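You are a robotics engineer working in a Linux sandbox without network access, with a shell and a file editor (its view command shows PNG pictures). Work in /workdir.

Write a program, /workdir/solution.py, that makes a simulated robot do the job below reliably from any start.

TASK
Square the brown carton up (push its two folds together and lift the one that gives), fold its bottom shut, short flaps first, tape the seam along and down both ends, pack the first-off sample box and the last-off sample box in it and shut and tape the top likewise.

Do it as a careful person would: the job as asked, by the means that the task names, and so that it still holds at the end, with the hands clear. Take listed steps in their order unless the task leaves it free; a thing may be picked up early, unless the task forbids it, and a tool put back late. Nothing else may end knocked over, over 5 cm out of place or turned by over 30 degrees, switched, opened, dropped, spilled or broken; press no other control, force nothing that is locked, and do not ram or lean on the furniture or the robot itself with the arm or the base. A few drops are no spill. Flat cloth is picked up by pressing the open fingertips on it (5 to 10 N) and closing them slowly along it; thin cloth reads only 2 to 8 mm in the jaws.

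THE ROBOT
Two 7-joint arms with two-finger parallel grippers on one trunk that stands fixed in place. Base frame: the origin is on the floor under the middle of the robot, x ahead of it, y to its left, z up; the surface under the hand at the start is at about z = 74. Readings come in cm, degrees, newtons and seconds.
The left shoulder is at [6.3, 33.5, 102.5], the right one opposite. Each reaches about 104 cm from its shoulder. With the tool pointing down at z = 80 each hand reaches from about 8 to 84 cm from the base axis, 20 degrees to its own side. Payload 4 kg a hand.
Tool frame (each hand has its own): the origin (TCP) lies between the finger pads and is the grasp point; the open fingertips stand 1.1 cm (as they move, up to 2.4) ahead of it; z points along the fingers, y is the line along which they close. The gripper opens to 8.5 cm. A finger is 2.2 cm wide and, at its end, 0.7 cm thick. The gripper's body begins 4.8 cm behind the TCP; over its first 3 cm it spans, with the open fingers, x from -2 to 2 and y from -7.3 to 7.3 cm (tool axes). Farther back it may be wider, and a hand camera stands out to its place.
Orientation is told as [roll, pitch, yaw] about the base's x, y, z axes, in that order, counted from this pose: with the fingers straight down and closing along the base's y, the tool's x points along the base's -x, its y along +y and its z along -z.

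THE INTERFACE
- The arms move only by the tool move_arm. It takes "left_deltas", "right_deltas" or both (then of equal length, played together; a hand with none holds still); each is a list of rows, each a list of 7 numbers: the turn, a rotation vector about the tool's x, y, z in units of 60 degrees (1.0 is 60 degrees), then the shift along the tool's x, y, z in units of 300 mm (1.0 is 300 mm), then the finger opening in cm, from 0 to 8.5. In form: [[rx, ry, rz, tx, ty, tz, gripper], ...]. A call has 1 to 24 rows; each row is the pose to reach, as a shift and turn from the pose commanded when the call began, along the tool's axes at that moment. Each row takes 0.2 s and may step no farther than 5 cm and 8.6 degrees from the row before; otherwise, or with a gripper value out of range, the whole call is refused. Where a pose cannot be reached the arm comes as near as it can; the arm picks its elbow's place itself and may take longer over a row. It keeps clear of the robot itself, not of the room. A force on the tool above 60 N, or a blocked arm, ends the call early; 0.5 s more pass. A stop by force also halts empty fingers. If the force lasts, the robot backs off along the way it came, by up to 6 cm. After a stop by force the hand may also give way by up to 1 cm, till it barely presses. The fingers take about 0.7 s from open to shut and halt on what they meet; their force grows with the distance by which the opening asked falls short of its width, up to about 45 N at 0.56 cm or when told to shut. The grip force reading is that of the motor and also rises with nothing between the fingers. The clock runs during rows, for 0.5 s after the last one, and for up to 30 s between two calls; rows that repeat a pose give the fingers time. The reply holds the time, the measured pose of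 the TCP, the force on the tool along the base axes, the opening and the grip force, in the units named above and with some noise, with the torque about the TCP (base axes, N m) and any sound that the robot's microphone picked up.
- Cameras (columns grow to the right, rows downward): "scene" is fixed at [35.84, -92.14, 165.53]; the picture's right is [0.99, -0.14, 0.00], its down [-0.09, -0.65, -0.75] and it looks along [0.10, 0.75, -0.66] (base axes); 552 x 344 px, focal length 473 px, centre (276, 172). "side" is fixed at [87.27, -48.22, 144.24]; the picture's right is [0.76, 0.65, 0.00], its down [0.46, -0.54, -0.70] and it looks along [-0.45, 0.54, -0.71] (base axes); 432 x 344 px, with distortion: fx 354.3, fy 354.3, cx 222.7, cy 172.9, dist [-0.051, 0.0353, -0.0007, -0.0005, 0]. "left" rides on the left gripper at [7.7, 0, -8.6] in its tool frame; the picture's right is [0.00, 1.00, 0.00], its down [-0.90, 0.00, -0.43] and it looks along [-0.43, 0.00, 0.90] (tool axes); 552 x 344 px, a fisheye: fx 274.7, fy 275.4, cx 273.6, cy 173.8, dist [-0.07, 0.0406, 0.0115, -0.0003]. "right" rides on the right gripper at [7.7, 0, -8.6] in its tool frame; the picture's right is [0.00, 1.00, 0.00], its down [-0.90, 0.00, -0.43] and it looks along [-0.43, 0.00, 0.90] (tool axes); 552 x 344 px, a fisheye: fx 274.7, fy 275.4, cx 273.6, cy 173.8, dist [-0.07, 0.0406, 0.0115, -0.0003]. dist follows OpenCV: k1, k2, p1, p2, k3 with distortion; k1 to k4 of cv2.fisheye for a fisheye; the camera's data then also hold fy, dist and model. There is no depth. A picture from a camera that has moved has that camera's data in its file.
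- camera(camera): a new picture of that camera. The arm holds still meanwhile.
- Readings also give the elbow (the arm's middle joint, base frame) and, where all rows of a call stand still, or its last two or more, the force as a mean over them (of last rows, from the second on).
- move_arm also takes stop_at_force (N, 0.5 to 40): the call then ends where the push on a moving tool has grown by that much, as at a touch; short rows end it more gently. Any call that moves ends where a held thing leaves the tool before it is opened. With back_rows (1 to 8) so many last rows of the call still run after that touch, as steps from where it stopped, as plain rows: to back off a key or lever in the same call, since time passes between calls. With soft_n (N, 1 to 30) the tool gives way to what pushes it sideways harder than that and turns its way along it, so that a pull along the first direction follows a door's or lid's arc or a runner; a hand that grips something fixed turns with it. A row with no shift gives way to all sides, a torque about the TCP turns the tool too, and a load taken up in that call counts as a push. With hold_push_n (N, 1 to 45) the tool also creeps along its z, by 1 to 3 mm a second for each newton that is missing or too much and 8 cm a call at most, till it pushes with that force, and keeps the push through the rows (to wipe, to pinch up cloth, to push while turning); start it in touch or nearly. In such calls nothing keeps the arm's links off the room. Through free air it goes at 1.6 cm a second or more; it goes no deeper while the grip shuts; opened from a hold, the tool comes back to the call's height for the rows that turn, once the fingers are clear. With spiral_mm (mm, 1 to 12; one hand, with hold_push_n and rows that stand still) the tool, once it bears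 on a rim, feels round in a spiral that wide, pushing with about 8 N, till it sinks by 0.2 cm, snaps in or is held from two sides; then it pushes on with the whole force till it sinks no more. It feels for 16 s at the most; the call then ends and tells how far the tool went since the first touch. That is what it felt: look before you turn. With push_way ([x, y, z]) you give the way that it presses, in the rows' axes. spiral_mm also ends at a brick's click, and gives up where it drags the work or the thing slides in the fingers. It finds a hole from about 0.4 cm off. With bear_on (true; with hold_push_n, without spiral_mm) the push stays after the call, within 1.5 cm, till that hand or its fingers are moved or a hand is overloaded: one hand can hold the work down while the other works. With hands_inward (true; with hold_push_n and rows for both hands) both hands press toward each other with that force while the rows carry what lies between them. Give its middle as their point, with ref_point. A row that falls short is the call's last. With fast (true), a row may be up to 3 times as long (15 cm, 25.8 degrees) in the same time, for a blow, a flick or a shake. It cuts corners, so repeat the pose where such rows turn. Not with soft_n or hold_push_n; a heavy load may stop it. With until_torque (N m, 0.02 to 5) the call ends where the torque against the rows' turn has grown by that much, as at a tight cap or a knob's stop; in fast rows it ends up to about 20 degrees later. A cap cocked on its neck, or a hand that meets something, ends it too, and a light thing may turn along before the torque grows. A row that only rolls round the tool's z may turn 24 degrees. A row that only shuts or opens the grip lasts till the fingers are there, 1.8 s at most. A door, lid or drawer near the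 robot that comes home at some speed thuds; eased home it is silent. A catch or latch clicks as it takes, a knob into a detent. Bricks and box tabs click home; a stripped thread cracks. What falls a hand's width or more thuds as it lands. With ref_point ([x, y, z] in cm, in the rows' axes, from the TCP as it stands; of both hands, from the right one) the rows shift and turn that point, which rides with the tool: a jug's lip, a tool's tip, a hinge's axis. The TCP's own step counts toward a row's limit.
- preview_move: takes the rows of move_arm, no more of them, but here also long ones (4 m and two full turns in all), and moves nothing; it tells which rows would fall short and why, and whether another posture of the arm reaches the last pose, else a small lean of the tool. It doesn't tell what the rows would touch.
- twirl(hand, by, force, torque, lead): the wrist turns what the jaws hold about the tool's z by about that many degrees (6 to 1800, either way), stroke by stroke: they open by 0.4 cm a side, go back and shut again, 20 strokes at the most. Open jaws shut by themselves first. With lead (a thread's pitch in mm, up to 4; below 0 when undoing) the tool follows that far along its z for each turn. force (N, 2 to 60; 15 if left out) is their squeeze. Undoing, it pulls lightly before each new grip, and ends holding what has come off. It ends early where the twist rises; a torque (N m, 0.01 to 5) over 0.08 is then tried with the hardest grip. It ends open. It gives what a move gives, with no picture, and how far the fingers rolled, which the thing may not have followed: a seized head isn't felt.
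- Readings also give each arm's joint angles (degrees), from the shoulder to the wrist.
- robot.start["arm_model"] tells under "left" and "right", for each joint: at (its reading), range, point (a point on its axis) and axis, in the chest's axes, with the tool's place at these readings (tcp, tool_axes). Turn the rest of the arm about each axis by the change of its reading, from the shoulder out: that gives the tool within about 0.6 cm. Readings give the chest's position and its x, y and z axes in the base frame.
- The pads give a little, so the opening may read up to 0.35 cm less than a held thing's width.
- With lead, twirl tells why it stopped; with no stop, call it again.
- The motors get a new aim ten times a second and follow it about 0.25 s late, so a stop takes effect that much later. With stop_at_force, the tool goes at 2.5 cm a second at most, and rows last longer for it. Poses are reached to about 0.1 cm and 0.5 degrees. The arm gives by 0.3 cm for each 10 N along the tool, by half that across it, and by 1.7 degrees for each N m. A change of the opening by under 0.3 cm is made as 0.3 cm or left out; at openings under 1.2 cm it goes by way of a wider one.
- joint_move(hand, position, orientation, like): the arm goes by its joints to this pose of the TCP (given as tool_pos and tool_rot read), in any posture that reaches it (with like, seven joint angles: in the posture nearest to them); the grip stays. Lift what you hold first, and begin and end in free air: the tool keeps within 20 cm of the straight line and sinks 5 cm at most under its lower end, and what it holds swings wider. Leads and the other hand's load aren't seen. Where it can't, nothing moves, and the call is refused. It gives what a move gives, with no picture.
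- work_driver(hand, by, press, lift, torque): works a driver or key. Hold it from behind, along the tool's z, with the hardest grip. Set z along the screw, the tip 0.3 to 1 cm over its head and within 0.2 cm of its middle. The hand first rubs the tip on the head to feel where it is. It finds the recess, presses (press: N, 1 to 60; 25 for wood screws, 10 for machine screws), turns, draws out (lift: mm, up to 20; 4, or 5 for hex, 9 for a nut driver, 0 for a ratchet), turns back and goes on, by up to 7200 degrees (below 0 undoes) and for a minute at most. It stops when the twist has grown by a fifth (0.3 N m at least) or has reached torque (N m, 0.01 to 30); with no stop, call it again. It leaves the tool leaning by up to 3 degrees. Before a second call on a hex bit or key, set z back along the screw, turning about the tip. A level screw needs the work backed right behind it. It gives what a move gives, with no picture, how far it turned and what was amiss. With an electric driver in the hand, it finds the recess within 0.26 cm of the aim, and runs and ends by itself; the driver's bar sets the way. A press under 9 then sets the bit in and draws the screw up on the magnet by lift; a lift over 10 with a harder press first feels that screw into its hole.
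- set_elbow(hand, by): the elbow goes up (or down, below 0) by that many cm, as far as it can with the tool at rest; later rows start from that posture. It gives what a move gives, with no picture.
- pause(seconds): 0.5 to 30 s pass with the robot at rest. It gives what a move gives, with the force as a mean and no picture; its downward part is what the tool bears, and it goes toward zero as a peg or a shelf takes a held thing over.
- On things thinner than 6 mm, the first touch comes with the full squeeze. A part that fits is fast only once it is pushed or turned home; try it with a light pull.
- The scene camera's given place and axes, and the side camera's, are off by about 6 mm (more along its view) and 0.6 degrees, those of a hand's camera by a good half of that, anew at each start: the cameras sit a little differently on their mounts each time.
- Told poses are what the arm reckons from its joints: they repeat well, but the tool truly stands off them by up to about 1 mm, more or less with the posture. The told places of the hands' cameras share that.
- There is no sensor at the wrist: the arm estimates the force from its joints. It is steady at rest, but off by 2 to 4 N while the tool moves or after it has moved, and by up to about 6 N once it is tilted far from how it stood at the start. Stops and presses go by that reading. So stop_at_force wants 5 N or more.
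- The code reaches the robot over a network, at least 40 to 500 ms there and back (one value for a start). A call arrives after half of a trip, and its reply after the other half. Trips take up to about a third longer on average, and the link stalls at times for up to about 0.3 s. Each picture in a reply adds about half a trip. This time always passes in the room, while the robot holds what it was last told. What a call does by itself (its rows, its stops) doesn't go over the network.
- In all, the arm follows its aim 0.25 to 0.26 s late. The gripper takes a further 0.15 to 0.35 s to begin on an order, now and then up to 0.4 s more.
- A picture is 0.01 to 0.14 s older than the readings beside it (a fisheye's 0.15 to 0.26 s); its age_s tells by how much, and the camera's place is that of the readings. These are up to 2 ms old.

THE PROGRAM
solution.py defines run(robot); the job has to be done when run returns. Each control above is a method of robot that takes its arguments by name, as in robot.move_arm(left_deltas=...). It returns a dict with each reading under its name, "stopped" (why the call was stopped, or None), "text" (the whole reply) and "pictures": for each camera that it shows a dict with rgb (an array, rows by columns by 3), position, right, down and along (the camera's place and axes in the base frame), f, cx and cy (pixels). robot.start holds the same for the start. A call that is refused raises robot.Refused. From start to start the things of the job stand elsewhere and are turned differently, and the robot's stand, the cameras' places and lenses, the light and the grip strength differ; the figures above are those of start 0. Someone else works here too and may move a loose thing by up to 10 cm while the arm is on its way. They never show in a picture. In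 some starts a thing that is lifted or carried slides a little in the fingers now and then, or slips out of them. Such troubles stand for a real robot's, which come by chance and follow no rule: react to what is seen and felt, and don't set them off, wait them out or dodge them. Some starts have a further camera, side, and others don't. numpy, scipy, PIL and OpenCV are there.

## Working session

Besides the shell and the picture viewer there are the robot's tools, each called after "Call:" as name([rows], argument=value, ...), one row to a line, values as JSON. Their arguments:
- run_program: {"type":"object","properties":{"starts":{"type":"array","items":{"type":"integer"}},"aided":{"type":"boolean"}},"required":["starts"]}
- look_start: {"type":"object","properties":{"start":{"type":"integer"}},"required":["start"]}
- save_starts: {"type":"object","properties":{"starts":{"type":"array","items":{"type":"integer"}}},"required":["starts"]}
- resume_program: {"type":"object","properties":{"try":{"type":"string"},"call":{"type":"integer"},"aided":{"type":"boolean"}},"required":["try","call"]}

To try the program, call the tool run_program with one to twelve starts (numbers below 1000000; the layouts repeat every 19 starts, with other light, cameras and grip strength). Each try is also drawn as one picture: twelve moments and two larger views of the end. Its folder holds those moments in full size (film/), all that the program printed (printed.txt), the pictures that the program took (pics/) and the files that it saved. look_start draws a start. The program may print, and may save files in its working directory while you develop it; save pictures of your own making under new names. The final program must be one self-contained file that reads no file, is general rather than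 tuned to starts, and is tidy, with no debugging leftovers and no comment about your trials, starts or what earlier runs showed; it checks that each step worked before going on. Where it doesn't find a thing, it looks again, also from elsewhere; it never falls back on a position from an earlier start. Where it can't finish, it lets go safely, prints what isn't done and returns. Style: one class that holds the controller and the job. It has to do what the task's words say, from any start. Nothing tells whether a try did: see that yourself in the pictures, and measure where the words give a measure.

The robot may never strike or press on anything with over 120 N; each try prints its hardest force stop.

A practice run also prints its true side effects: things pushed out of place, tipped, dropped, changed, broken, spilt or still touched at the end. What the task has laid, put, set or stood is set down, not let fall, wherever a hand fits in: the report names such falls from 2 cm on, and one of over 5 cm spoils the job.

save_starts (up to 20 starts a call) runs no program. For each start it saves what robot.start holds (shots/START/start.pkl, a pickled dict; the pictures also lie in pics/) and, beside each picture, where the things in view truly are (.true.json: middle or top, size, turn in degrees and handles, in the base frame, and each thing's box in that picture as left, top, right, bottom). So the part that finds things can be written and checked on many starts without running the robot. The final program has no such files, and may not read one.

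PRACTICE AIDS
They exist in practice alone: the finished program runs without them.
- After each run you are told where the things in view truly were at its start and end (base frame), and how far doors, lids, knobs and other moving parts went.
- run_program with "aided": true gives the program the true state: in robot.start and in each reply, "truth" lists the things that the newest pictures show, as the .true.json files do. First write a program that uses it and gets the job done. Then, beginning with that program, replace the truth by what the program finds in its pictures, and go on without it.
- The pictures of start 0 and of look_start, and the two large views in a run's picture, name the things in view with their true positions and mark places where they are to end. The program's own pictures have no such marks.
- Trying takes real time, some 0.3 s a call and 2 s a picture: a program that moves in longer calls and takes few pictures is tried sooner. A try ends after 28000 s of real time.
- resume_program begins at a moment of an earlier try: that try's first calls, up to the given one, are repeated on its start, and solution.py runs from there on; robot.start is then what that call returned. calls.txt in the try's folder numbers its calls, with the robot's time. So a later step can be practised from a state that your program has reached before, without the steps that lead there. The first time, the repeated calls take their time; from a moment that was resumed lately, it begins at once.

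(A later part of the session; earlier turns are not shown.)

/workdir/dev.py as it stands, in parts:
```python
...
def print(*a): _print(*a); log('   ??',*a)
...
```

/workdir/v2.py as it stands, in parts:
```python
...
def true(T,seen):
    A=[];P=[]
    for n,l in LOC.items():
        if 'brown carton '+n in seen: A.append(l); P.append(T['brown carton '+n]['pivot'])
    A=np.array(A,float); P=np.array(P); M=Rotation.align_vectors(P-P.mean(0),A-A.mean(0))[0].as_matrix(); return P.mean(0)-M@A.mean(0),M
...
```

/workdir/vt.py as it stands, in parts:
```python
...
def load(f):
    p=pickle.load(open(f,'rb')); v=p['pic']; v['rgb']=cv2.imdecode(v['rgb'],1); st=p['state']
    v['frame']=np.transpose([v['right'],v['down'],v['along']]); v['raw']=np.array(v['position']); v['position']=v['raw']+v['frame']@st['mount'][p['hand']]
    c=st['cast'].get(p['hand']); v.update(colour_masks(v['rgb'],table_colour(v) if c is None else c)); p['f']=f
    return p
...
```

```bash
cd /workdir && sed -n 900,1410p job.py
```

```text
        self.go(right=[on_fold(angle, 0.6) for angle in (100, 110, 120, 127, 132)], step=1)
        self.pause(7)
        self.go(right=[on_fold(angle, -1.5) for angle in (130, 110, 100, 90, 80)]
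                + [over_fold(17, 22)], step=2)
        self.at = base
        self.find_carton()

    # ---- Turning the carton ----

    def tumble(self, stance, sense, lean, offset):
        """Squeezes the end walls and gives the carton a quarter turn about its length.

        With sense 1 the upper side comes towards the robot. The hands begin leaning that way
        by lean, and hold the walls at offset from their middles.
        """
        u, middle, twist = self.u, self.middle, heading(self.u, -Y)
        before, after = MIDDLE[self.stance], MIDDLE[stance]
        open_end = TALL + FLAP if self.stance == 'lying' and stance == 'inverted' else after

        def pose(hand, part, lift, clear=-0.35, back=0):
            up = rot(u, lean) @ Z
            tool = axes(-SIDE[hand] * u * cos(32) - up * sin(32), up)
            edge = offset + SIDE[hand] * (LONG + CARD + clear) * u
            point, _, gap = tips_at(edge - 1.1 * tool[:, 0], tool, 6.0)
            turn = rot(Z, twist * part) @ rot(u, sense * 90 * part - back)
            height = before * cos(90 * part) + open_end * sin(90 * part) + lift
            centre = self.at + (self.fold_spot - self.at) * part + height * Z
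            return centre + turn @ point, turn @ tool, gap

        def both(*poses):
            return {hand: [pose(hand, *args) for args in poses] for hand in HANDS}

        carry = [(part, 1.5) for part in np.linspace(0, 1, 7)]
        self.swing(**both((0, 9, 5), (0, 0), *carry))
        if sense > 0:
            self.raise_elbows()
        self.approach(**both((0, 0, 2.5), (0, 0, 0.6)))
        self.go(**both((0, 0)), step=0.3, hold=1)
        self.stance = stance
        self.go(**both(*carry), step=2, turn=6)
        self.go(**both((1, -0.1), (1, -0.1), (1, 0, 0.5), (1, 1, 3)), step=0.8)
        # Leaning back first keeps the wrists from turning inside out as they rise.
        back = max(0, lean + sense * 90 + 5)
        self.go(**both((1, 2, 3, back), (1, 12, 6, back)))
        self.at, self.u = self.fold_spot, -Y
        self.find_carton()

    def swivel(self, spot, way):
        """Squeezes the end walls from above and moves the carton to a spot, with u along way."""
        if np.linalg.norm(self.at - spot) < 1.5 and self.u @ way > cos(4):
            return
        at, u, twist, height = self.at, self.u, heading(self.u, way), self.rim[2] - TABLE - 3

        def pose(hand, part, lift, clear=-0.3):
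            out = SIDE[hand] * rot(Z, twist * part) @ u
            lean = 4 if hand == 'left' else 18
            tool = axes(-Z * cos(lean) - out * sin(lean), -SIDE[hand] * out)
            edge = at + (spot - at) * part + (LONG + CARD + clear) * out + (height + lift) * Z
            return tips_at(edge - 1.1 * SIDE[hand] * tool[:, 0], tool, 6.0)

        def both(*poses):
            return {hand: [pose(hand, *args) for args in poses] for hand in HANDS}

        carry = [(part, 0.5) for part in np.linspace(0, 1, 10)]
        self.swing(**both((0, 11, 2), (0, 0), *carry[::3]))
        self.approach(**both((0, 0, 2), (0, 0, 0.6)))
        self.go(**both((0, 0)), step=0.3)
        self.go(**both(*carry), turn=6)
        self.go(**both((1, 0), (1, 0), (1, 0, 0.5), (1, 0, 2)), step=1)
        self.go(**both((1, 11, 2)))
        self.at, self.u = spot, way
        self.find_carton()

    def stand_inverted(self):
        self.tumble('inverted', -1, 20, 1.5 * Z)

    def lay_over(self):
        self.bottom_shut = True
        self.swivel(self.fold_spot, -Y)
        self.tumble('lying', 1, -70, 0 * Z)

    def stand_upright(self):
        self.tumble('upright', 1, -55, 2 * self.n)

    # ---- Folding the flaps ----

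    @staticmethod
    def on_flap(crease, out, angle, reach, lean, gap):
        """Fingertips on the outer face of a flap that is folded in by an angle."""
        tool = axes(-Z * cos(lean) - out * sin(lean), out)
        along, normal = Z * cos(angle) - out * sin(angle), out * cos(angle) + Z * sin(angle)
        edge = 1.1 * np.clip(5 * tool[:, 0] @ normal, -1, 1) * tool[:, 0]
        return tips_at(crease + reach * along + CARD * normal + edge, tool, gap)

    def fold_short_flaps(self):
        """Folds both short flaps in at once and holds them till their creases have set."""
        def both(*angles):
            return {hand: [self.on_flap(self.rim + SIDE[hand] * LONG * self.u - CARD * Z,
                                        SIDE[hand] * self.u, angle, 4.5, 20, 0.0)
                           for angle in angles] for hand in HANDS}

        deepest = 111 if self.stance == 'upright' else 118
        self.swing(**{hand: shifted(path[0], 5 * Z) for hand, path in both(-25).items()})
        self.approach(**both(-25))
        self.go(**both(0, 15, 30, 45, 60, 75, 90, 100, deepest), step=1.5)
        self.pause(7)
        self.go(**both(100, 90, 75, 60, 45), step=2)
        self.find_carton()

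    def fold_long_flaps(self):
        """While the left hand holds the short flaps down, the right one rolls the near long flap
        over them by its edge. The left hand then folds the far one."""
        rim, u, n = self.rim, self.u, self.n
        pinch = axes(-u * sin(62) - Z * cos(62), Z)

        def near(angle, gap=0.0, back=0.0):
            turn = rot(-u, angle)
            grip = 9.6 * u - CARD / 2 * n + 5 * Z - back * pinch[:, 2]
            return rim - WIDE * n + turn @ grip, turn @ pinch, gap

        def far(angle):
            return self.on_flap(rim + WIDE * n, n, angle, 5, 0, 8.5)

        def above(height, across=2.8):
            return tips_at(rim + across * n + height * Z, axes(-Z, n), 8.5)

        start = min(self.flaps[3], 50) if self.flaps[3] > 10 else 0
        self.swing(left=[above(10), far(0)],
                   right=[shifted(near(start, 3, 6), 4 * Z), near(start), near(72)])
        self.approach(left=above(5), right=near(start, 3, 5))
        self.go(left=above(-0.7), step=1.5)
        self.approach(right=near(start, 3))
        self.grip('right', 'flap', 0.0, CARD / 2)
        self.go(right=[near(angle) for angle in np.linspace(start, 50, 6)], turn=5)
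        self.go(left=[above(9), above(9, 10.5), far(-15)], step=3)
        self.go(left=[far(angle) for angle in (0, 15, 30, 45, 60, 75, 90, 94)],
                right=[near(angle) for angle in (50, 50, 50, 50, 56, 62, 67, 72)], step=1.5)
        self.pause(8)
        self.go(left=[far(angle) for angle in (75, 60, 45)] + [above(9, 4)],
                right=[near(angle) for angle in (62, 52, 45)], step=2)
        del self.held['right']
        self.set_gap('right', 2.0, 2)
        self.go(right=[near(45, 2, 5), shifted(near(45, 2, 8), 5 * Z)], step=2)
        self.find_carton()

    # ---- Taping ----

    def hold_seam(self):
        """The left fingers close both long flaps and hold them, one on either side of the seam."""
        tool = axes(-Z * cos(15) - self.u * sin(15), self.u)

        def pose(angle, lift=0.0):
            gap = 2 * (WIDE - 5.2 * sin(angle) - CARD * cos(angle))
            height = 5.2 * cos(angle) + CARD * sin(angle) + 0.28 + lift
            return tips_at(self.rim + 3 * self.u + height * Z, tool, gap)

        self.swing(left=[pose(38, 5), pose(90)])
        self.go(left=[pose(angle) for angle in (38, 45, 52, 60, 68, 76, 83, 90)] + [pose(90, -0.8)],
                step=0.5)

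    def hold_side(self):
        """The left fingers move out of the gun's way and press the carton to the table."""
        tool = axes(-Z * cos(20) + self.n * sin(20), -self.n)

        def pose(lift, across=-5):
            return tips_at(self.rim + across * self.n + (0.9 + lift) * Z, tool, 8.5)

        self.go(left=shifted(self.aim['left'], 4 * Z), step=1)
        self.go(left=shifted(self.aim['left'], 2 * Z - 8 * self.n))
        self.swing(left=[pose(5, -7), pose(0)])
        self.go(left=[pose(1.5), pose(0.3)], step=1.2, hold=1)
        free = self.force('left')
        self.press('left', -Z, 14, lambda: (self.force('left') - free)[2], 0.04, 2.0)

    @staticmethod
    def over_gun(gun, height, gap, grip=GUN_GRIP):
        at, along, _ = gun
        lie = np.column_stack([along, np.cross(Z, along), Z])
        return at + lie @ grip + (GUN_HEIGHT + height) * Z, axes(-Z, along), gap

    @staticmethod
    def hoisting(pitch, height, aside=0.0, gap=0.0):
        """The hand in the open at the right, with the gun's nose pointing out and pitched down."""
        out = rot(Z, -120) @ X
        tool = axes(-Z * cos(pitch) - out * sin(pitch), out * cos(pitch) - Z * sin(pitch))
        return np.array([45, -41, TABLE + height]) + aside * out, tool, gap

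    def beside_carton(self):
        """The hand at the right of the carton, with the gun hanging clear of its top."""
        return np.array([38, -27, self.rim[2] + 23]), axes(Y, -Z), 0.0

    def hoist_path(self, length=19.5, gap=0.0):
        """From lying to hanging, for a gun that reaches a length beyond the fingers."""
        return [self.hoisting(pitch, length * sin(pitch) + 3.7 * cos(pitch) + 1.5, 0, gap)
                for pitch in range(0, 91, 15)]

    def gun_pose(self, along, height, lean, across=0.0):
        """The hand's pose with the gun's roller at a place by the seam and its handle leaning back."""
        down = self.u * sin(lean) - Z * cos(lean)
        lie = np.column_stack([down, np.cross(self.n, down), self.n])
        roller = self.rim + along * self.u + across * self.n + height * Z
        return roller - lie @ self.roller, axes(-self.n, down), 0.0

    def gun_place(self, at_end=False):
        """Where the gun belongs: where it was found, but meanwhile clear of the work."""
        at, along, lie = self.gun_home or self.gun
        return at if at_end or at[1] < -41 else np.array([at[0], -46, TABLE]), along, lie

    def gun_lies(self, place, slack=3):
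        at, along, lie = self.gun
        return np.linalg.norm(at - place[0]) < slack and along @ place[1] > cos(15) and lie == place[2]

    def look_at_gun(self, place):
        """Finds the gun from close by, if it lies about as it does at a place."""
        turns = heading(X, place[1]) + np.arange(-24, 25, 6)
        if not self.find_gun(self.see('right'), [place[2]], turns):
            raise RuntimeError('the tape gun is not where it was')

    def take_gun(self):
        """Grips the gun's handle: next to the roll, or lightly at its end if it is upside down."""
        flipped = self.gun[2] == 'upside down'
        for _ in range(TRIES):
            gun = self.gun
            self.rise(19, ['right'])
            self.swing(right=[self.over_gun(gun, height, 4.6) for height in (24, 0)])
            self.go(right=self.over_gun(gun, 16, 4.6))
            self.look_at_gun(gun)
            if self.gun_lies(gun):
                gun = self.gun
                self.approach(right=self.over_gun(gun, 12 if flipped else 6, 4.6))
                self.look_at_gun(gun)
                if self.gun_lies(gun, 1):
                    break
        else:
            raise RuntimeError('the tape gun does not stay in place')
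        self.gun_home = self.gun_home or gun
        self.approach(right=[self.over_gun(gun, height, 4.6, GUN_TAIL if flipped else GUN_GRIP)
                             for height in (6, 0)])
        self.grip('right', 'tape gun', 1.8 if flipped else 0.0, 1.95)

    def skim(self, ahead, *path):
        """Carries the gun just over the table to the first pose of a path, and on along it.

        On the way the gun turns about its middle, which lies so far ahead of the fingers.
        """
        lacking = TABLE + 5.2 - self.aim['right'][0][2]
        if lacking > 0.5:
            self.go(right=shifted(self.aim['right'], lacking * Z), step=0.5)
        rows = self.best_swing('right', list(path))[1]
        ways = np.linspace(self.aim['right'][1][:, 0], path[0][1][:, 0], len(rows) + 1)[1:]
        rows = [shifted(row, ahead * (way - row[1][:, 0])) for row, way in zip(rows, ways)]
        self.go(right=rows[1::2] + list(path), step=3, turn=6)

    def lay_gun(self, place, length=19.5):
        if self.aim['right'][1][2, 2] > -0.9:
            self.go(right=[self.beside_carton(), *self.hoist_path(length)[::-1]], step=3, turn=6)
        self.skim(-GUN_GRIP[0], self.over_gun(place, 1.5, 0.0))
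        self.set_down('right', self.over_gun(place, -0.05, 0.0), 4.6)
        self.go(right=self.over_gun(place, 16, 4.6))

    def turn_gun_over(self):
        """Stands the gun on its nose and lays it down on its other side. It turns in the fingers."""
        self.take_gun()
        length = GUN_NOSE - GUN_TAIL[0]
        down = [self.hoisting(pitch, length * cos(tilt) + GUN_HEIGHT * sin(tilt),
                              length * sin(tilt), 1.8)
                for tilt, pitch in zip((0, 15, 30, 45, 60, 75, 88), (100, 100, 85, 65, 45, 25, 5))]
        self.skim(-GUN_TAIL[0], *self.hoist_path(length, 1.8))
        self.go(right=down, step=1.5, turn=4)
        self.set_down('right', shifted(down[-1], -Z), 4.6)

    def tip_gun(self):
        """Takes a gun that stands on an edge to its place, and leans it till it tips onto its side."""
        roll, pitch = GUN_EDGES[self.gun[2]]
        up, goal = np.sign(roll) * Y, self.gun_place()

        def pose(place, part, lift, gap=0.0, back=0):
            lean = rot(Y, pitch * (part - 1)) @ rot(X, roll * (1 - part / 2))
            frame = rot(Z, heading(X, place[1])) @ lean
            grip = -7 * X + GUN_GRIP[1] * Y + (0.7 + back) * up
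            return place[0] + (4.9 + lift) * Z + frame @ grip, frame @ axes(-up, -X), gap

        self.swing(right=[pose(self.gun, 0, lift, 6.5) for lift in (25, 0)])
        self.approach(right=pose(self.gun, 0, 0, 6.5))
        self.grip('right', 'tape gun', 0.0, 1.95)
        self.skim(-7, pose(goal, 0, 1.5), pose(goal, 1, 2.5))
        self.set_down('right', pose(goal, 1, 1.3), 6.5)
        with suppress(RuntimeError):
            self.go(right=pose(goal, 1, 2, 6.5, 9), step=2)

    def drag_gun(self):
        """Presses the fingertips on the gun's roll and slides it out into the open."""
        at, along, lie = self.gun
        tool = axes(-Z, -Y)
        top = at + GUN_HUB[0] * along + (10.8 if lie in GUN_EDGES else 5.7) * Z
        self.swing(right=tips_at(top + (TABLE + 28 - top[2]) * Z, tool, 0.0))
        self.approach(right=tips_at(top + 1.2 * Z, tool, 0.0))
        free = self.force('right')
        self.press('right', -Z, 9, lambda: (self.force('right') - free)[2], 0.04, 3.0)
        self.go(right=shifted(self.aim['right'], ([44, -48, 0] - top) * [1, 1, 0]), step=1)

    def move_gun(self, at_end=False):
        """Lays the gun where it belongs, the right way up and from wherever it has fallen."""
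        for _ in range(TRIES):
            at, along, lie = self.gun
            near_carton = at[1] + max(0, -12 * along[1]) > -29
            if near_carton and self.gun_home and not self.gun_lies(self.gun_home):
                self.drag_gun()
            elif lie in GUN_EDGES:
                self.tip_gun()
            elif lie == 'upside down':
                self.turn_gun_over()
            else:
                break
            self.look_around()
        else:
            raise RuntimeError('the tape gun cannot be laid the right way up')
        self.take_gun()
        self.lay_gun(self.gun_place(at_end))
        self.look_at_gun(self.gun_place(at_end))

    def stroke(self, *poses, step=0.6, turn=4):
        self.go(right=[self.gun_pose(*pose) for pose in poses], step=step, turn=turn)

    def bear(self, pose, way, force, load, give):
        """Presses the roller on; where it then is tells how the gun sits in the hand."""
        self.press('right', way, force, load, give, 1.8)
        point, tool, _ = self.gun_pose(*pose)
        self.roller = self.roller + (point - self.aim['right'][0]) @ tool * [1, -1, -1]

    def bring_gun(self):
        """Brings the gun to the carton's left end, and allows for a small slide in the fingers."""
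        def slide():
            by = self.find_hub() - hub
            if np.linalg.norm(by) > 0.9:
                raise RuntimeError('the tape gun has slid in the fingers')
            return by

        self.take_gun()
        hub, self.roller = self.find_hub(), GUN_ROLLER - GUN_GRIP
        self.skim(-GUN_GRIP[0], *self.hoist_path(), self.beside_carton())
        slide()
        self.stroke((-12, 4, -5, 6), (-13.5, 3, -5), step=3, turn=6)
        self.roller = self.roller + slide() * [1, -1, -1.7]
        self.stroke((-13, -4, -5), (-13, -4, -5), step=2)

    def tape_left_end(self):
        """Sticks the tape's end on the wall and rolls it up and over the edge.

        The roller is driven in past the touch, so that the fingers give a little and keep it
        pressed on. They are forced apart like this for as long as it is behind the edge.
        """
        def twist():
            return np.array(self.now['right_moment']) @ self.n

        def is_free_at(along, step):
            self.stroke((along, 1.05, -5), step=step)
            return twist() - slack < 0.45 and self.now['right_finger_gap'] < gap + 0.06

        slack, gap = twist(), self.now['right_finger_gap']
        self.stroke((-11.7, -4, -5), step=0.4)
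        self.bear((-11.35, -4, -5), self.u, 2.5, lambda: (twist() - slack) / 0.18, 0.14)
        self.stroke((-10.35, -4, -5), step=0.2)
        self.stroke((-9.95, 0, -5), (-9.95, 0.7, -5), step=0.4)
        for _ in range(2 * TRIES):
            if is_free_at(-9.6, 0.2) and is_free_at(-8, 0.4):
                return
            self.roller = self.roller + 0.3 * X
        raise RuntimeError('the roller does not come over the edge')

    def tape_seam(self, weight):
        """Rolls the tape along the seam, feeling for the top at three places on the way."""
        def bear_down(pose):
            self.stroke(pose)
            self.bear(pose, -Z, 10, lambda: self.force('right')[2] - weight, 0.04)

        bear_down((-8, 1.05, -5))
        self.stroke((-5, 1.05, -2))
        self.hold_side()
        bear_down((-2, 1.05, 3))
        bear_down((2, 1.05, 8))

    def tape_right_end(self):
        """Rolls the tape over the edge and down the wall, and tilts the blade into it."""
        self.stroke((9, 1.05, 8), (10.2, 1, 5), (10.8, 0.5, 0), (11, 0, -8),
                    (10.9, -0.6, -18), (10.8, -0.9, -35), (10.7, -1.2, -54))
        self.stroke((10.1, -1.2, -54), (9.5, -4.2, -54), step=0.3)
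        self.stroke((9.7, -4.2, -50), (10, -4.2, -46), (10.3, -4.2, -42), (10.9, -4.2, -38), turn=2)
        self.stroke((14, -4.2, -35), (16, 3, -20), step=2)

    def tape(self):
        """Runs one strip up the left end, along the seam and down the right end, and cuts it."""
        if not self.gun_lies(self.gun_place()):
            self.move_gun()
            self.find_carton()
        self.swivel(self.tape_spot, rot(Z, 210) @ X)
        self.stand_by('right')
        self.hold_seam()
        self.bring_gun()
        weight = self.force('right')[2]
        self.tape_left_end()
        self.tape_seam(weight)
        self.tape_right_end()
        self.go(left=shifted(self.aim['left'], 8 * Z - 4 * self.n))
        self.stroke((14, 4, -5, 12), step=3, turn=6)
        place = self.gun_place(self.stance == 'upright')
        self.lay_gun(place)
        self.look_at_gun(place)
        self.find_carton()

    def is_taped(self):
        """Whether the last pictures show shut flaps, and tape on the seam and down both ends."""
        rim, u, n = self.rim, self.u, self.n
        ends = [rim + SIDE[hand] * (LONG + CARD) * u for hand in HANDS]
        return (min(self.flaps[2:]) > 75
                and shows_tape(self.views, rim + 2 * CARD * Z, u, np.arange(-9, 9.1, 0.5), n)
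                and all(shows_tape([view], end, -Z, np.arange(1, 3.1, 0.25), n)
                        for end, view in zip(ends, self.views)))

    # ---- The job ----

    def let_go(self):
        """Sets down what the hands hold and draws them back."""
        for hand in reversed(HANDS):
            self.resync(hand)
            name = self.held.get(hand, [None])[0]
            if name == 'tape gun':
                if self.aim[hand][0][1] > -22:
                    self.go(right=shifted(self.aim[hand], 8 * Z), step=1)
                self.lay_gun(self.gun_place(), 29)
            elif name in NAMES.values():
                height = self.aim[hand][0][2] - TABLE
                self.set_down(hand, shifted(self.aim[hand], (2 - height) * Z), 8.5)
            else:
                self.held.pop(hand, None)
                self.set_gap(hand, max(self.aim[hand][2], 2.0))
            with suppress(RuntimeError):
                self.go(step=1, **{hand: shifted(self.aim[hand], 2 * Z - 4 * self.aim[hand][1][:, 2])})
        self.rise(28)

    def attempt(self, name, action, done):
        """Does a step till the pictures show that it is done. After a mishap it looks afresh."""
        upset = False
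        for _ in range(2 * TRIES):
            try:
                if upset:
                    self.let_go()
                    for hand in HANDS:
                        self.stand_by(hand)
                    if self.stance != 'flat':
                        self.find_carton()
                    self.look_around()
                    upset = False
                if not done():
                    action()
                if done():
                    return True
                print(f'The pictures do not show this as done yet: {name}.')
            except (RuntimeError, self.robot.Refused) as mishap:
                print(f'While trying to {name}: {mishap}.')
                upset = True
        return False

    def steps(self):
        def shutting(end):
            return [(f'fold the short {end} flaps', self.fold_short_flaps,
                     lambda: min(self.flaps[:2]) > 45),
                    (f'fold the long {end} flaps', self.fold_long_flaps,
                     lambda: min(self.flaps[2:]) > 28),
                    (f'tape the {end}', self.tape, self.is_taped)]

        def packing(colour):
            return (f'pack the {NAMES[colour]}', lambda: self.pack(colour),
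                    lambda: self.is_packed(colour))

        def standing(stance):
            return lambda: self.stance == stance and self.corner > 72

        gun_aside = 'lay the tape gun aside', self.move_gun, lambda: self.gun_lies(self.gun_place())
        return [
            ('find the things', self.survey, lambda: self.park_line is not None),
            ('move the boxes out of the way', self.park_boxes, lambda: all(map(self.is_parked, NAMES))),
            gun_aside,
            ('square the carton up', self.square, standing('lying')),
            ('stand it on its top flaps', self.stand_inverted, standing('inverted')),
            *shutting('bottom'),
            gun_aside,
            ('lay the carton over', self.lay_over, standing('lying')),
            ('stand it on its bottom', self.stand_upright, standing('upright')),
            packing('green'),
            packing('blue'),
            *shutting('top'),
            ('put the tape gun back', lambda: self.move_gun(True),
             lambda: self.gun_lies(self.gun_place(True)))]

    def run(self):
        steps = self.steps()
        while steps and self.attempt(*steps[0]):
            del steps[0]
        if not steps:
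            print('The carton is packed and taped.')
            return
        try:
            self.let_go()
        except (RuntimeError, self.robot.Refused) as mishap:
            print(f'While letting go: {mishap}.')
        print('Not done: ' + '; '.join(step[0] for step in steps) + '.')


def run(robot):
    Job(robot).run()
```

```bash
cd /workdir && ls runs | tail -20; ls runs/045_start71 | head; cat runs/045_start71/printed.txt | head -30; cat mk.py; cat dev.py; cat x.py
```

```text
043_start25
043_start26
043_start28
043_start32
043_start35
043_start37
043_start8
044_start8
045_start39
045_start40
045_start42
045_start49
045_start50
045_start53
045_start55
045_start57
045_start65
045_start66
045_start67
045_start71
calls.txt
film
film.png
pics
printed.txt
solution.py
While trying to pack the last-off sample box: the last-off sample box is not in the fingers.
While trying to pack the last-off sample box: a hand met something.
While trying to pack the last-off sample box: a hand met something.
While trying to pack the last-off sample box: a hand met something.
While trying to pack the last-off sample box: a hand met something.
While trying to pack the last-off sample box: a hand met something.
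While trying to pack the last-off sample box: a hand met something.
While trying to pack the last-off sample box: a hand met something.
While trying to pack the last-off sample box: a hand met something.
While trying to pack the last-off sample box: a hand met something.
While trying to pack the last-off sample box: a hand met something.
While trying to pack the last-off sample box: a hand met something.
Not done: pack the last-off sample box; fold the short top flaps; fold the long top flaps; tape the top; put the tape gun back.
#!/usr/bin/env python3
# mk.py last [rundir step|pNNN ...] [+aid] [+x]  -> solution.py (dev build); several (rundir, moment) pairs allowed
import sys,base64,pickle,glob,time
a=[x for x in sys.argv[1:] if x[0]!='+']; ex=[x[1:]+'.py' for x in sys.argv[1:] if x[0]=='+']
st={}
for run,m in zip(a[1::2],a[2::2]):
    d=glob.glob('/workdir/runs/%s*'%run)[0]
    if m[0]=='p':
        p=pickle.load(open(glob.glob(f'{d}/{m}_*.pkl')[0],'rb')); S=dict(step=None,calls=int(m[1:]),state=p['state'],T=p['truth'])
    else:
        S=pickle.load(open(f'{d}/state{m}.pk','rb'))
    if 't' not in S: S['t']=[float(l.split()[1]) for l in open(d+'/calls.txt') if l.split()[0]==str(S['calls'])][0]
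    st[S['t']]=base64.b64encode(pickle.dumps(S)).decode(); print('resume',d[9:],'call',S['calls'])
src=''.join(open('/workdir/'+f).read() for f in ['job.py','dev.py']+ex)+f'\nLAST={a[0]}\nSTATE={st!r}\n'
compile(src,'s','exec'); open('/workdir/solution.py','w').write(src); print(time.strftime('%T'))

import pickle, sys, base64, traceback, time
_LOG=[]
def log(*a):
    if not _LOG: _LOG.append(open('log.txt','w'))
    _LOG[0].write(' '.join(map(str,a))+'\n'); _LOG[0].flush()
LOC={'front bottom flap':(0,-5.05,-7),'front top flap':(0,5.05,-7),'back bottom flap':(0,-5.05,7),'back top flap':(0,5.05,7),
 'left bottom flap':(-10,-4.7,0),'left top flap':(-10,4.7,0),'right bottom flap':(10,-4.7,0),'right top flap':(10,4.7,0),'right wall':(10,0,-7),'back wall':(10,0,7),'left wall':(-10,0,7)}
fm=lambda v,n=1:','.join('%.*f'%(n,x) for x in v)
class Spy:
    def __init__(s,robot,job,n):
        s.r=robot; s.job=job; s.n=n; s.start=robot.start; s.Refused=robot.Refused; s.T={}; s.cur={}; s.up(robot.start)
    def dog(s):
        if s.n>1500: raise KeyboardInterrupt('watchdog')
    def up(s,r):
        s.cur={t['name']:t for t in r.get('truth',[])}
        for n in('red tape gun','first-off sample box','last-off sample box','leaflet'):
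            if n in s.cur and n in s.T:
                a,b=s.T[n],s.cur[n]; d=np.linalg.norm(np.subtract(a['centre'],b['centre']))
                if (d>.4 or abs(a['tilt']-b['tilt'])>3) and (b['centre'][2]<78 or n=='leaflet') and (a['centre'][2]<78 or b['tilt']>3 or n=='leaflet'): log('   @@',s.n,n,a['centre'],a['yaw'],'->',b['centre'],b['yaw'],b['tilt'])
        s.T.update(s.cur)
    def who(s):
        f=sys._getframe(2); out=[]
        while f:
            n=f.f_code.co_name
            if n not in('play','go','swing','set_gap','rise','pause','picture','stroke','approach','see','see_from','grip','set_down','bear','is_free_at','bear_down','<listcomp>','<dictcomp>','<lambda>'): return '%s:%d'%(n[:12],f.f_lineno)
            f=f.f_back
    def angs(s):
        T=s.cur; c=T.get('brown carton')
        if not c: return ''
        g=lambda n:('%.0f'%T['brown carton '+n]['now'] if 'brown carton '+n in T else '-')
        w=[T['brown carton '+n]['now'] for n in('right wall','left wall') if 'brown carton '+n in T]+[180-T['brown carton '+n]['now'] for n in('back wall',) if 'brown carton '+n in T]
        return '|C %s y%.0f t%s W%s B%s T%s'%(fm(c['centre']),c['yaw'],c['tilt'],'%.0f'%w[0] if w else '-',*[','.join(g(n+' '+e+' flap') for n in('left','right','front','back')) for e in('bottom','top')])
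    def move_arm(s,**k):
        s.dog(); r=s.r.move_arm(**k); s.n+=1; s.up(r); w=s.who()
        hs=[h for h in HANDS if h+'_deltas' in k]
        log(s.n,w,'t%.0f'%r['t'],*['|%s %s F%s g%.2f M%.2f'%(h[0],fm(r[h+'_tool_pos']),fm(r[h+'_contact_force'],0),r[h+'_finger_gap'],np.array(r[h+'_moment'])@s.job.n) for h in hs],s.angs(),'||',*[h[0]+' '+fm(r[h+'_joint angles'],0) for h in hs],*(['|||G',fm(s.cur['red tape gun']['centre']),s.cur['red tape gun']['yaw'],s.cur['red tape gun']['tilt']] if 'red tape gun' in s.cur and s.job.held.get('right',[''])[0]=='tape gun' else []))
        ex=[l for l in r['text'].split('\n') if l and not l.startswith(('t:','stops so far','left_','right_','chest','left joints allow','right joints allow'))]
        if ex: log('   >>',s.n,w,' / '.join(ex)[:260])
        for h in hs:
            q=np.array(r[h+'_joint angles']); lim=s.job.arms[h]['range']
            if min((q-lim[:,0]).min(),(lim[:,1]-q).min())<3 or abs(q[4])>120: log('   !q',s.n,w,h,fm(q,0))
        return r
    def pause(s,**k):
        s.dog(); r=s.r.pause(**k); s.n+=1; s.up(r); return r
    def set_elbow(s,**k):
        s.dog(); e=s.job.now[k['hand']+'_elbow']; r=s.r.set_elbow(**k); s.n+=1; s.up(r); log(s.n,'set_elbow',k['hand'],fm(e),'->',fm(r[k['hand']+'_elbow']),fm(r[k['hand']+'_joint angles'],0)); return r
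    def joint_move(s,**k):
        s.dog(); r=s.r.joint_move(**k); s.n+=1; s.up(r); log(s.n,'joint_move',k['hand'],fm(r[k['hand']+'_joint angles'],0)); return r
    def camera(s,camera):
        s.dog(); r=s.r.camera(camera=camera); s.n+=1; s.up(r); j=s.job; p=dict(r['pictures'][camera])
        p['rgb']=cv2.imencode('.png',p['rgb'])[1]
        pickle.dump(dict(pic=p,truth=dict(s.T),seen=list(s.cur),who=s.who(),hand=camera,now={k:v for k,v in j.now.items() if k not in('pictures','truth')},state=j.state()),open('p%03d_%s.pkl'%(s.n,camera),'wb'))
        return r
class Dev(Job):
    def __init__(s,robot):
        st=pickle.loads(base64.b64decode(STATE[min(STATE,key=lambda t:abs(t-robot.start.get('t',0)))])) if STATE else None
        s.saved=st; spy=Spy(robot,s,st['calls'] if st else 0); Job.__init__(s,spy)
        if st:
            for k in('gun','gun_home'):
                if st['state'][k] and not isinstance(st['state'][k][2],str): st['state'][k]=(*st['state'][k][:2],'right way up')
        if st: s.__dict__.update(st['state']); spy.T={**st['T'],**spy.T}
    def arm_models(s): return s.saved['state']['arms'] if s.saved else Job.arm_models(s)
    def state(s): return {k:v for k,v in s.__dict__.items() if k not in('robot','now','saved','views')}
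    def carton_error(s):
        T=s.robot.cur
        if s.stance=='flat':
            if 'brown carton' not in T: return ''
            c=T['brown carton']; u=rot(Z,c['yaw'])@X; o=np.array(c['centre'])+7*u
        else:
            A=[l for n,l in LOC.items() if 'brown carton '+n in T]; P=[T['brown carton '+n]['pivot'] for n in LOC if 'brown carton '+n in T]
            if len(A)<4: return ''
            A=np.array(A,float); P=np.array(P); M=Rotation.align_vectors(P-P.mean(0),A-A.mean(0))[0].as_matrix(); o=P.mean(0)-M@A.mean(0); u=unit(M[:,0]*[1,1,0])
        return 'err %s %.1f'%(fm((s.at-o)[:2],2),heading(u,s.u))
    def thing_error(s,n,at,way,m):
        t=s.robot.cur.get(n)
        return 'err %s %.1f tilt %d'%(fm((at-t['centre'])[:2],2),(heading(rot(Z,t['yaw'])@X,way)+m/2)%m-m/2,t['tilt']) if t else ''
    def find_carton(s):
        Job.find_carton(s); log('   #carton',s.robot.n,s.stance,fm(s.at[:2]),'%.0f'%heading(X,s.u),'W%.0f'%s.corner,fm(s.flaps,0),'q%.2f'%Q[0],s.carton_error())
    def find_box(s,c,v):
        r=Job.find_box(s,c,v); b=s.boxes.get(c); log('   #box',s.robot.n,c,r,*([fm(b[0][:2]),b[2],s.thing_error(NAMES[c],b[0],b[1],180)] if r else [])); return r
    def find_gun(s,v,*a):
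        del QS[:]; r=Job.find_gun(s,v,*a); log('   #gun',s.robot.n,r,'q'+fm(QS,2),*([fm(s.gun[0][:2]),s.gun[2],s.thing_error('red tape gun',*s.gun[:2],360)] if r else [])); return r
    def find_hub(s):
        h=Job.find_hub(s); t=s.robot.cur.get('red tape gun'); p,R=s.pose('right')
        log('   #hub',s.robot.n,fm(h,2),s.now['right_grasp_force'],fm(R.T@(t['centre']-p)) if t else ''); return h
    def survey(s):
        Job.survey(s); log('   #survey',fm(s.fold_spot[:2]),fm(s.tape_spot[:2]),s.park_line,fm(s.mount['left'],2),fm(s.mount['right'],2))
    def run(s):
        steps=s.steps()
        def keep(i): pickle.dump(dict(step=i,calls=s.robot.n,state=s.state(),T=s.robot.T,t=s.now['t']),open('state%d.pk'%i,'wb'))
        try:
            if s.saved and s.saved['step'] is None: return EXP(s)
            if s.saved and s.stance!='flat': s.find_carton()
            for i in range(s.saved['step'] if s.saved else 0,min(len(steps),LAST+1)):
                keep(i); log('==',i,steps[i][0],'call',s.robot.n,time.strftime('%T'))
                if not s.attempt(*steps[i]): log('== GAVE UP'); return s.let_go()
            keep(i+1); log('== end call',s.robot.n)
            if 'AFTER' in globals(): AFTER(s)
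        except BaseException: log('== FAIL',traceback.format_exc()[-700:])
Q=[0]; QS=[]; _fit=fit
def fit(*a):
    r=_fit(*a); Q[0]=r[1]; QS.append(r[1]); return r
_print=print
def print(*a): _print(*a); log('   ??',*a)
def run(robot): Dev(robot).run()
def AFTER(s):
    s.swivel(s.tape_spot, rot(Z,210)@X)
    rng=np.random.default_rng(int(abs(s.gun[0][0])*100))
    for i in range(8):
        try:
            s.stand_by('left'); s.stand_by('right'); s.take_gun(); s.roller=GUN_ROLLER-GUN_GRIP
            p=s.hoist_path(); k=rng.integers(5,8) if i%3==0 else 7
            s.skim(4.2,*p[:k],*([(lambda a,b,f:(a[0]+(b[0]-a[0])*f,blend(a[1],b[1],f),0.))(p[-1],s.beside_carton(),rng.uniform(.2,1))] if i%3 else []))
            if i>6:
                a,b=s.aim['right'],s.gun_pose(-12,4,-5,6); f=rng.uniform(.1,.4); s.go(right=(a[0]+(b[0]-a[0])*f,blend(a[1],b[1],f),0.))
        except RuntimeError as e: log('   ?? setup',e)
        s.held.clear(); s.set_gap('right',3); s.pause(1); t=s.robot.T['red tape gun']
        log('== drop',i,'call',s.robot.n,fm(s.aim['right'][0]),'->',t['centre'],t['yaw'],t['tilt'])
        first=[1]
        def act():
            if first: first.pop(); raise RuntimeError('test drop')
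            s.move_gun()
        if not s.attempt('recover',act,lambda:not first and s.gun_lies(s.gun_place())): log('== GAVE UP'); return
    log('== drops done')
EXP=AFTER
```

View /workdir/runs/045_start71/film.png

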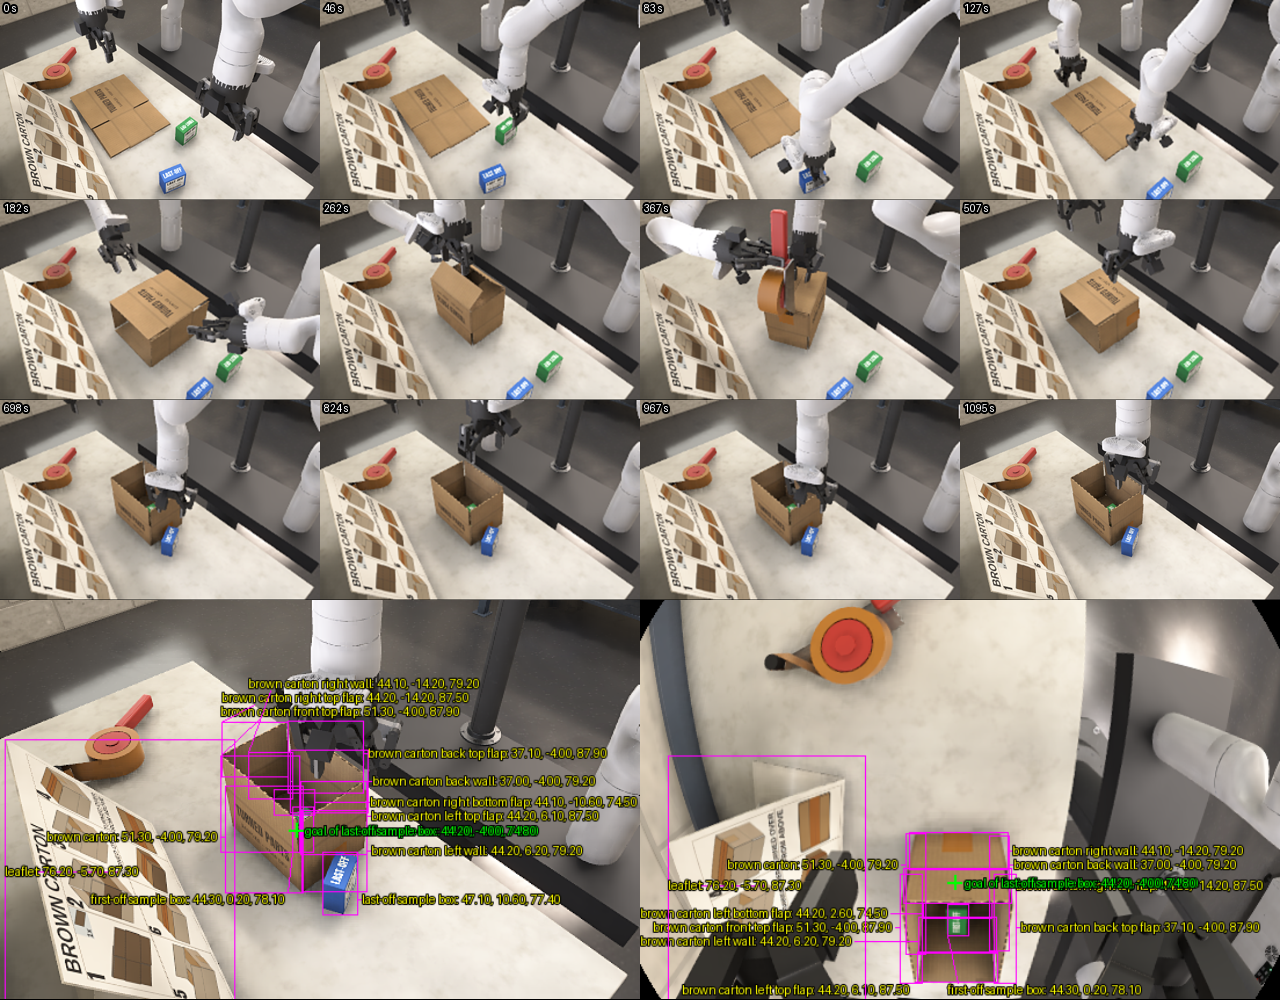

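```bash
cd /workdir && head -3 runs/045_start71/calls.txt | cut -c1-200; grep -n "left the tool\|stop" runs/045_start71/calls.txt | cut -c1-220 | tail -22; ls runs/045_start71/pics | wc -l; cat tp.py; cat vt.py; cat D.sh L.sh sm.sh
```

```text
1 1.3 s move_arm
2 6.8 s move_arm
3 9.2 s move_arm
258
#!/usr/bin/env python3
# tp.py run-prefix... -> unfolded tape strips (left wall | top | right wall) after each taping
exec(open('/workdir/vt.py').read())
ims=[]; r=.115
for d in [d for a in sys.argv[1:] for d in sorted(glob.glob('/workdir/runs/%s*'%a))]:
    L=open(d+'/log.txt').read().split('\n'); taped=False
    for l in L:
        if re.match(r'\d+ tape:',l): taped=True
        if taped and '#carton' in l:
            taped=False; w=l.split(); k=int(w[1])
            if w[2] not in('inverted','upright'): continue
            V=[load('%s/p%03d_%s.pkl'%(d,k-1+i,h))['pic'] for i,h in enumerate(HANDS)]
            at=np.array([*map(float,w[3].split(',')),TABLE]); u=rot(Z,float(w[4]))@X; n=np.cross(Z,u); rim=at+(MIDDLE[w[2]]+TALL)*Z; a=np.arange(-5.5,5.5,r)
            P=[sample(V[0],V[0]['rgb'],patch(rim-10.35*u,n,a,Z,np.arange(-8.5,.4,r))),sample(V[0],V[0]['rgb'],patch(rim+.7*Z,n,a,u,np.arange(-10.35,0,r))),
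               sample(V[1],V[1]['rgb'],patch(rim+.7*Z,n,a,u,np.arange(0,10.35,r))),sample(V[1],V[1]['rgb'],patch(rim+10.35*u,n,a,Z,np.arange(.4,-8.5,-r)))]
            for i in(0,2): P[i][:6,-1]=255
            im=np.uint8(np.hstack(P)); im[-1]=0; im[:,-2:]=0
            cv2.putText(im,'%s %s %d'%(d.split('start')[-1],w[2][:3],k),(2,92),0,.4,(255,255,0),1); ims.append(im)
mont(ims,min(4,len(ims)),1)
import time,sys,pickle,glob
exec(open('/workdir/job.py').read())
def load(f):
    p=pickle.load(open(f,'rb')); v=p['pic']; v['rgb']=cv2.imdecode(v['rgb'],1); st=p['state']
    v['frame']=np.transpose([v['right'],v['down'],v['along']]); v['raw']=np.array(v['position']); v['position']=v['raw']+v['frame']@st['mount'][p['hand']]
    c=st['cast'].get(p['hand']); v.update(colour_masks(v['rgb'],table_colour(v) if c is None else c)); p['f']=f
    return p
def pics(run): return [load(f) for f in sorted(glob.glob('/workdir/runs/%s/p[0-9]*.pkl'%run))]
def paint(v,shape=None):
    im=v['rgb'].copy()//2
    for k,c in dict(card=(190,140,80),tape=(255,160,0),red=(255,0,0),green=(0,255,0),blue=(0,0,255)).items(): im[v[k]]=c
    if shape is not None: cv2.drawContours(im,cv2.findContours(silhouette(v,shape),cv2.RETR_LIST,cv2.CHAIN_APPROX_NONE)[0],-1,(255,255,255),1)
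    return im
def mont(ims,cols,sc=.75):
    ims=[cv2.resize(i,None,fx=sc,fy=sc,interpolation=cv2.INTER_AREA) for i in ims]; ims+=[ims[0]*0]*(-len(ims)%cols)
    cv2.imwrite('/workdir/v/m.png',np.vstack([np.hstack(ims[i:i+cols]) for i in range(0,len(ims),cols)])[...,::-1])
# D run a b : compact log
D(){ sed -n "/^$2 /,/^$3 /p" runs/$1/log.txt | sed -e 's/|C [^|]*//; s/; the commanded pose is now the measured one//; s/ M[-0-9.]*//g; s/red tape gun/gun/' | grep -v "^[0-9]* \(view_carton\|look_around\|stand_by\|let_go\)\|#box\|#carton" | cut -c1-${4:-150}; }
L () 
{ 
    awk -v a=$2 -v b=$3 '($1>=a && $1<=b) || ($1==">>" && $2>=a && $2<=b)' runs/$1/log.txt | sed -e 's/ B[-0-9,]* T[-0-9,]*//; s/ M[-0-9.]*//g' | cut -c1-${4:-170}
}
J () 
{ 
    awk -v a=$2 -v b=$3 '$1>=a && $1<=b' runs/$1/log.txt | grep "|$4\|elbow" | python3 -c "
import sys,re
h='$4'
for l in sys.stdin:
    m=re.search(r'\|'+h+r' (\S+)',l); q=re.search(r'\|\|.*\b'+h+r' (\S+)',l)
    print(*l.split()[:2],m and m.group(1),q and q.group(1))
"
}
#!/bin/bash
# summary of a batch: sm.sh 031
for d in runs/$1_*; do echo "--- ${d#runs/}"; grep -E '@@|>>|#roller|Error|^ *(raise|assert)|not done|^== end|\?\?' $d/log.txt | grep -v 'heard: rip[, rip]*$' | grep -v 'heard: snap$' | sed -e 's/; the commanded pose is now the measured one//; s/(1 is at the shoulder)//; s/, approached as far as the arm can//; s/rip[, ]*/r/g; s/^ *//' | cut -c1-${2:-150} | head -${3:-14}; echo "   flips: $(grep -c "!q" $d/log.txt)"; done
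```

```bash
cd /workdir && grep -h "@@.*sample box" runs/0[34]*/log.txt | awk '{print}' | cut -c1-150 | tail -60
```

```text
   @@ 65 last-off sample box [40.0, 28.4, 77.4] 180.0 -> [38.5, 31.6, 77.4] -173.0 0
   @@ 74 last-off sample box [38.5, 31.6, 77.4] -173.0 -> [36.9, 35.6, 77.4] -171.0 0
   @@ 58 first-off sample box [34.8, 3.8, 79.8] -177.0 -> [29.9, 12.9, 76.2] 165.0 90
   @@ 18 last-off sample box [36.2, 14.4, 77.4] -124.0 -> [32.2, 17.7, 75.8] -134.0 90
   @@ 45 last-off sample box [32.2, 17.7, 75.8] -134.0 -> [32.1, 18.1, 75.8] -134.0 90
   @@ 62 last-off sample box [32.0, 18.7, 75.8] -138.0 -> [31.7, 19.0, 75.8] -141.0 90
   @@ 57 last-off sample box [45.1, 28.8, 77.4] 176.0 -> [45.2, 29.2, 77.4] 172.0 0
   @@ 58 last-off sample box [39.9, 28.5, 77.4] 180.0 -> [39.8, 29.1, 77.4] -174.0 0
   @@ 43 first-off sample box [39.9, 28.5, 77.4] -180.0 -> [40.1, 29.0, 77.5] -180.0 2
   @@ 14 last-off sample box [35.8, 7.7, 77.4] 58.0 -> [37.9, 8.6, 77.4] 57.0 0
   @@ 15 last-off sample box [37.9, 8.6, 77.4] 57.0 -> [41.1, 9.9, 77.4] 58.0 0
   @@ 68 last-off sample box [40.2, 28.4, 77.4] 0.0 -> [40.0, 29.1, 77.4] 7.0 0
   @@ 40 last-off sample box [36.1, 14.5, 77.4] -124.0 -> [41.6, 11.8, 77.4] -124.0 0
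   @@ 28 first-off sample box [43.5, 24.9, 77.4] -2.0 -> [43.9, 25.7, 77.4] 7.0 0
   @@ 277 last-off sample box [56.8, 29.0, 77.4] 180.0 -> [65.0, 34.1, 77.4] -174.0 0
   @@ 22 first-off sample box [27.6, -16.5, 77.4] 121.0 -> [28.8, -24.1, 77.4] 119.0 0
   @@ 260 last-off sample box [56.1, 29.1, 77.4] 180.0 -> [53.2, 24.3, 77.4] -179.0 0
   @@ 48 last-off sample box [49.2, 13.7, 77.4] 87.0 -> [54.9, 15.0, 77.4] 83.0 0
   @@ 262 first-off sample box [51.1, 29.0, 77.4] -180.0 -> [43.8, 22.1, 77.4] -175.0 0
   @@ 321 last-off sample box [57.1, 28.8, 96.8] 180.0 -> [56.1, 27.4, 75.8] 163.0 90
   @@ 352 last-off sample box [52.0, 29.2, 95.1] 180.0 -> [52.0, 29.2, 77.7] 180.0 90
   @@ 353 last-off sample box [52.0, 29.2, 77.7] 180.0 -> [52.0, 29.3, 75.8] 180.0 90
```

```bash
cd /workdir && for f in runs/0[234]*/log.txt; do grep -B2 ">>.*left the tool" $f | grep -v "^--" | grep "carry_box\|>>\|pack\|park" | sed -e 's/|C.*//; s/; the commanded.*//' | cut -c1-130 | sed "s|^|$(echo $f | cut -d/ -f2) |"; done | grep -B2 "carry_box.*left the" | tail -50; python3 - <<'E'
import json,glob
for i in range(19):
    T={}
    for f in glob.glob(f'/workdir/shots/{i}/**/*.true.json',recursive=True):
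        d=json.load(open(f)); d=d if isinstance(d,list) else d.get('things',d)
        for t in d: T[t['name']]=t
    g=T['red tape gun']; print(i,g['centre'][:2],g['yaw'],end=' | ')
E
```

```text
033_start12 44 carry_box:708 t87 |l 44.6,11.0,79.5 F1,1,2 g3.60 M-0.24 
033_start12 45 carry_box:711 t88 |l 44.6,11.0,88.1 F2,1,1 g3.28 M0.01 
033_start12    >> 45 carry_box:711 stopped in row 3 (left hand): the held thing left the tool
--
034_start7    >> 395 tape:1132 heard: rip / stopped in row 4 (left hand): the held thing left the tool
034_start8 28 carry_box:711 t60 |l 43.3,24.9,88.0 F-0,0,-1 g3.33 M-0.05 
034_start8    >> 28 carry_box:711 stopped in row 3 (left hand): the held thing left the tool
--
037_start8 28 carry_box:731 t59 |l 43.3,24.8,88.0 F0,-0,-4 g3.59 M0.03 
037_start8 29 carry_box:732 t61 |l 44.0,28.9,88.0 F0,-0,-1 g3.25 M0.00 
037_start8    >> 29 carry_box:732 stopped in row 1 (left hand): the held thing left the tool
--
043_start22 264 carry_box:745 t608 |l 38.1,29.4,79.4 F0,-1,-1 g3.58 M-0.02 
043_start22 265 carry_box:748 t610 |l 38.1,29.4,89.2 F-1,0,-1 g3.33 M-0.04 
043_start22    >> 265 carry_box:748 stopped in row 4 (left hand): the held thing left the tool
--
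043_start28 248 carry_box:748 t678 |l 43.9,28.9,98.8 F1,-1,-4 g3.60 M0.13 
043_start28 249 carry_box:749 t681 |l 44.1,10.6,99.2 F1,-1,0 g3.17 M0.24 
043_start28    >> 249 carry_box:749 heard: thud / stopped in row 8 (left hand): the held thing left the tool
043_start28 321 carry_box:749 t870 |l 53.0,16.2,99.1 F1,-1,0 g3.33 M0.15 
043_start28    >> 321 carry_box:749 heard: thud / stopped in row 4 (left hand): the held thing left the tool
0 [49.1, -38.5] 24.0 | 1 [41.4, -50.5] 16.0 | Traceback (most recent call last):
  File "<stdin>", line 7, in <module>
KeyError: 'red tape gun'
```

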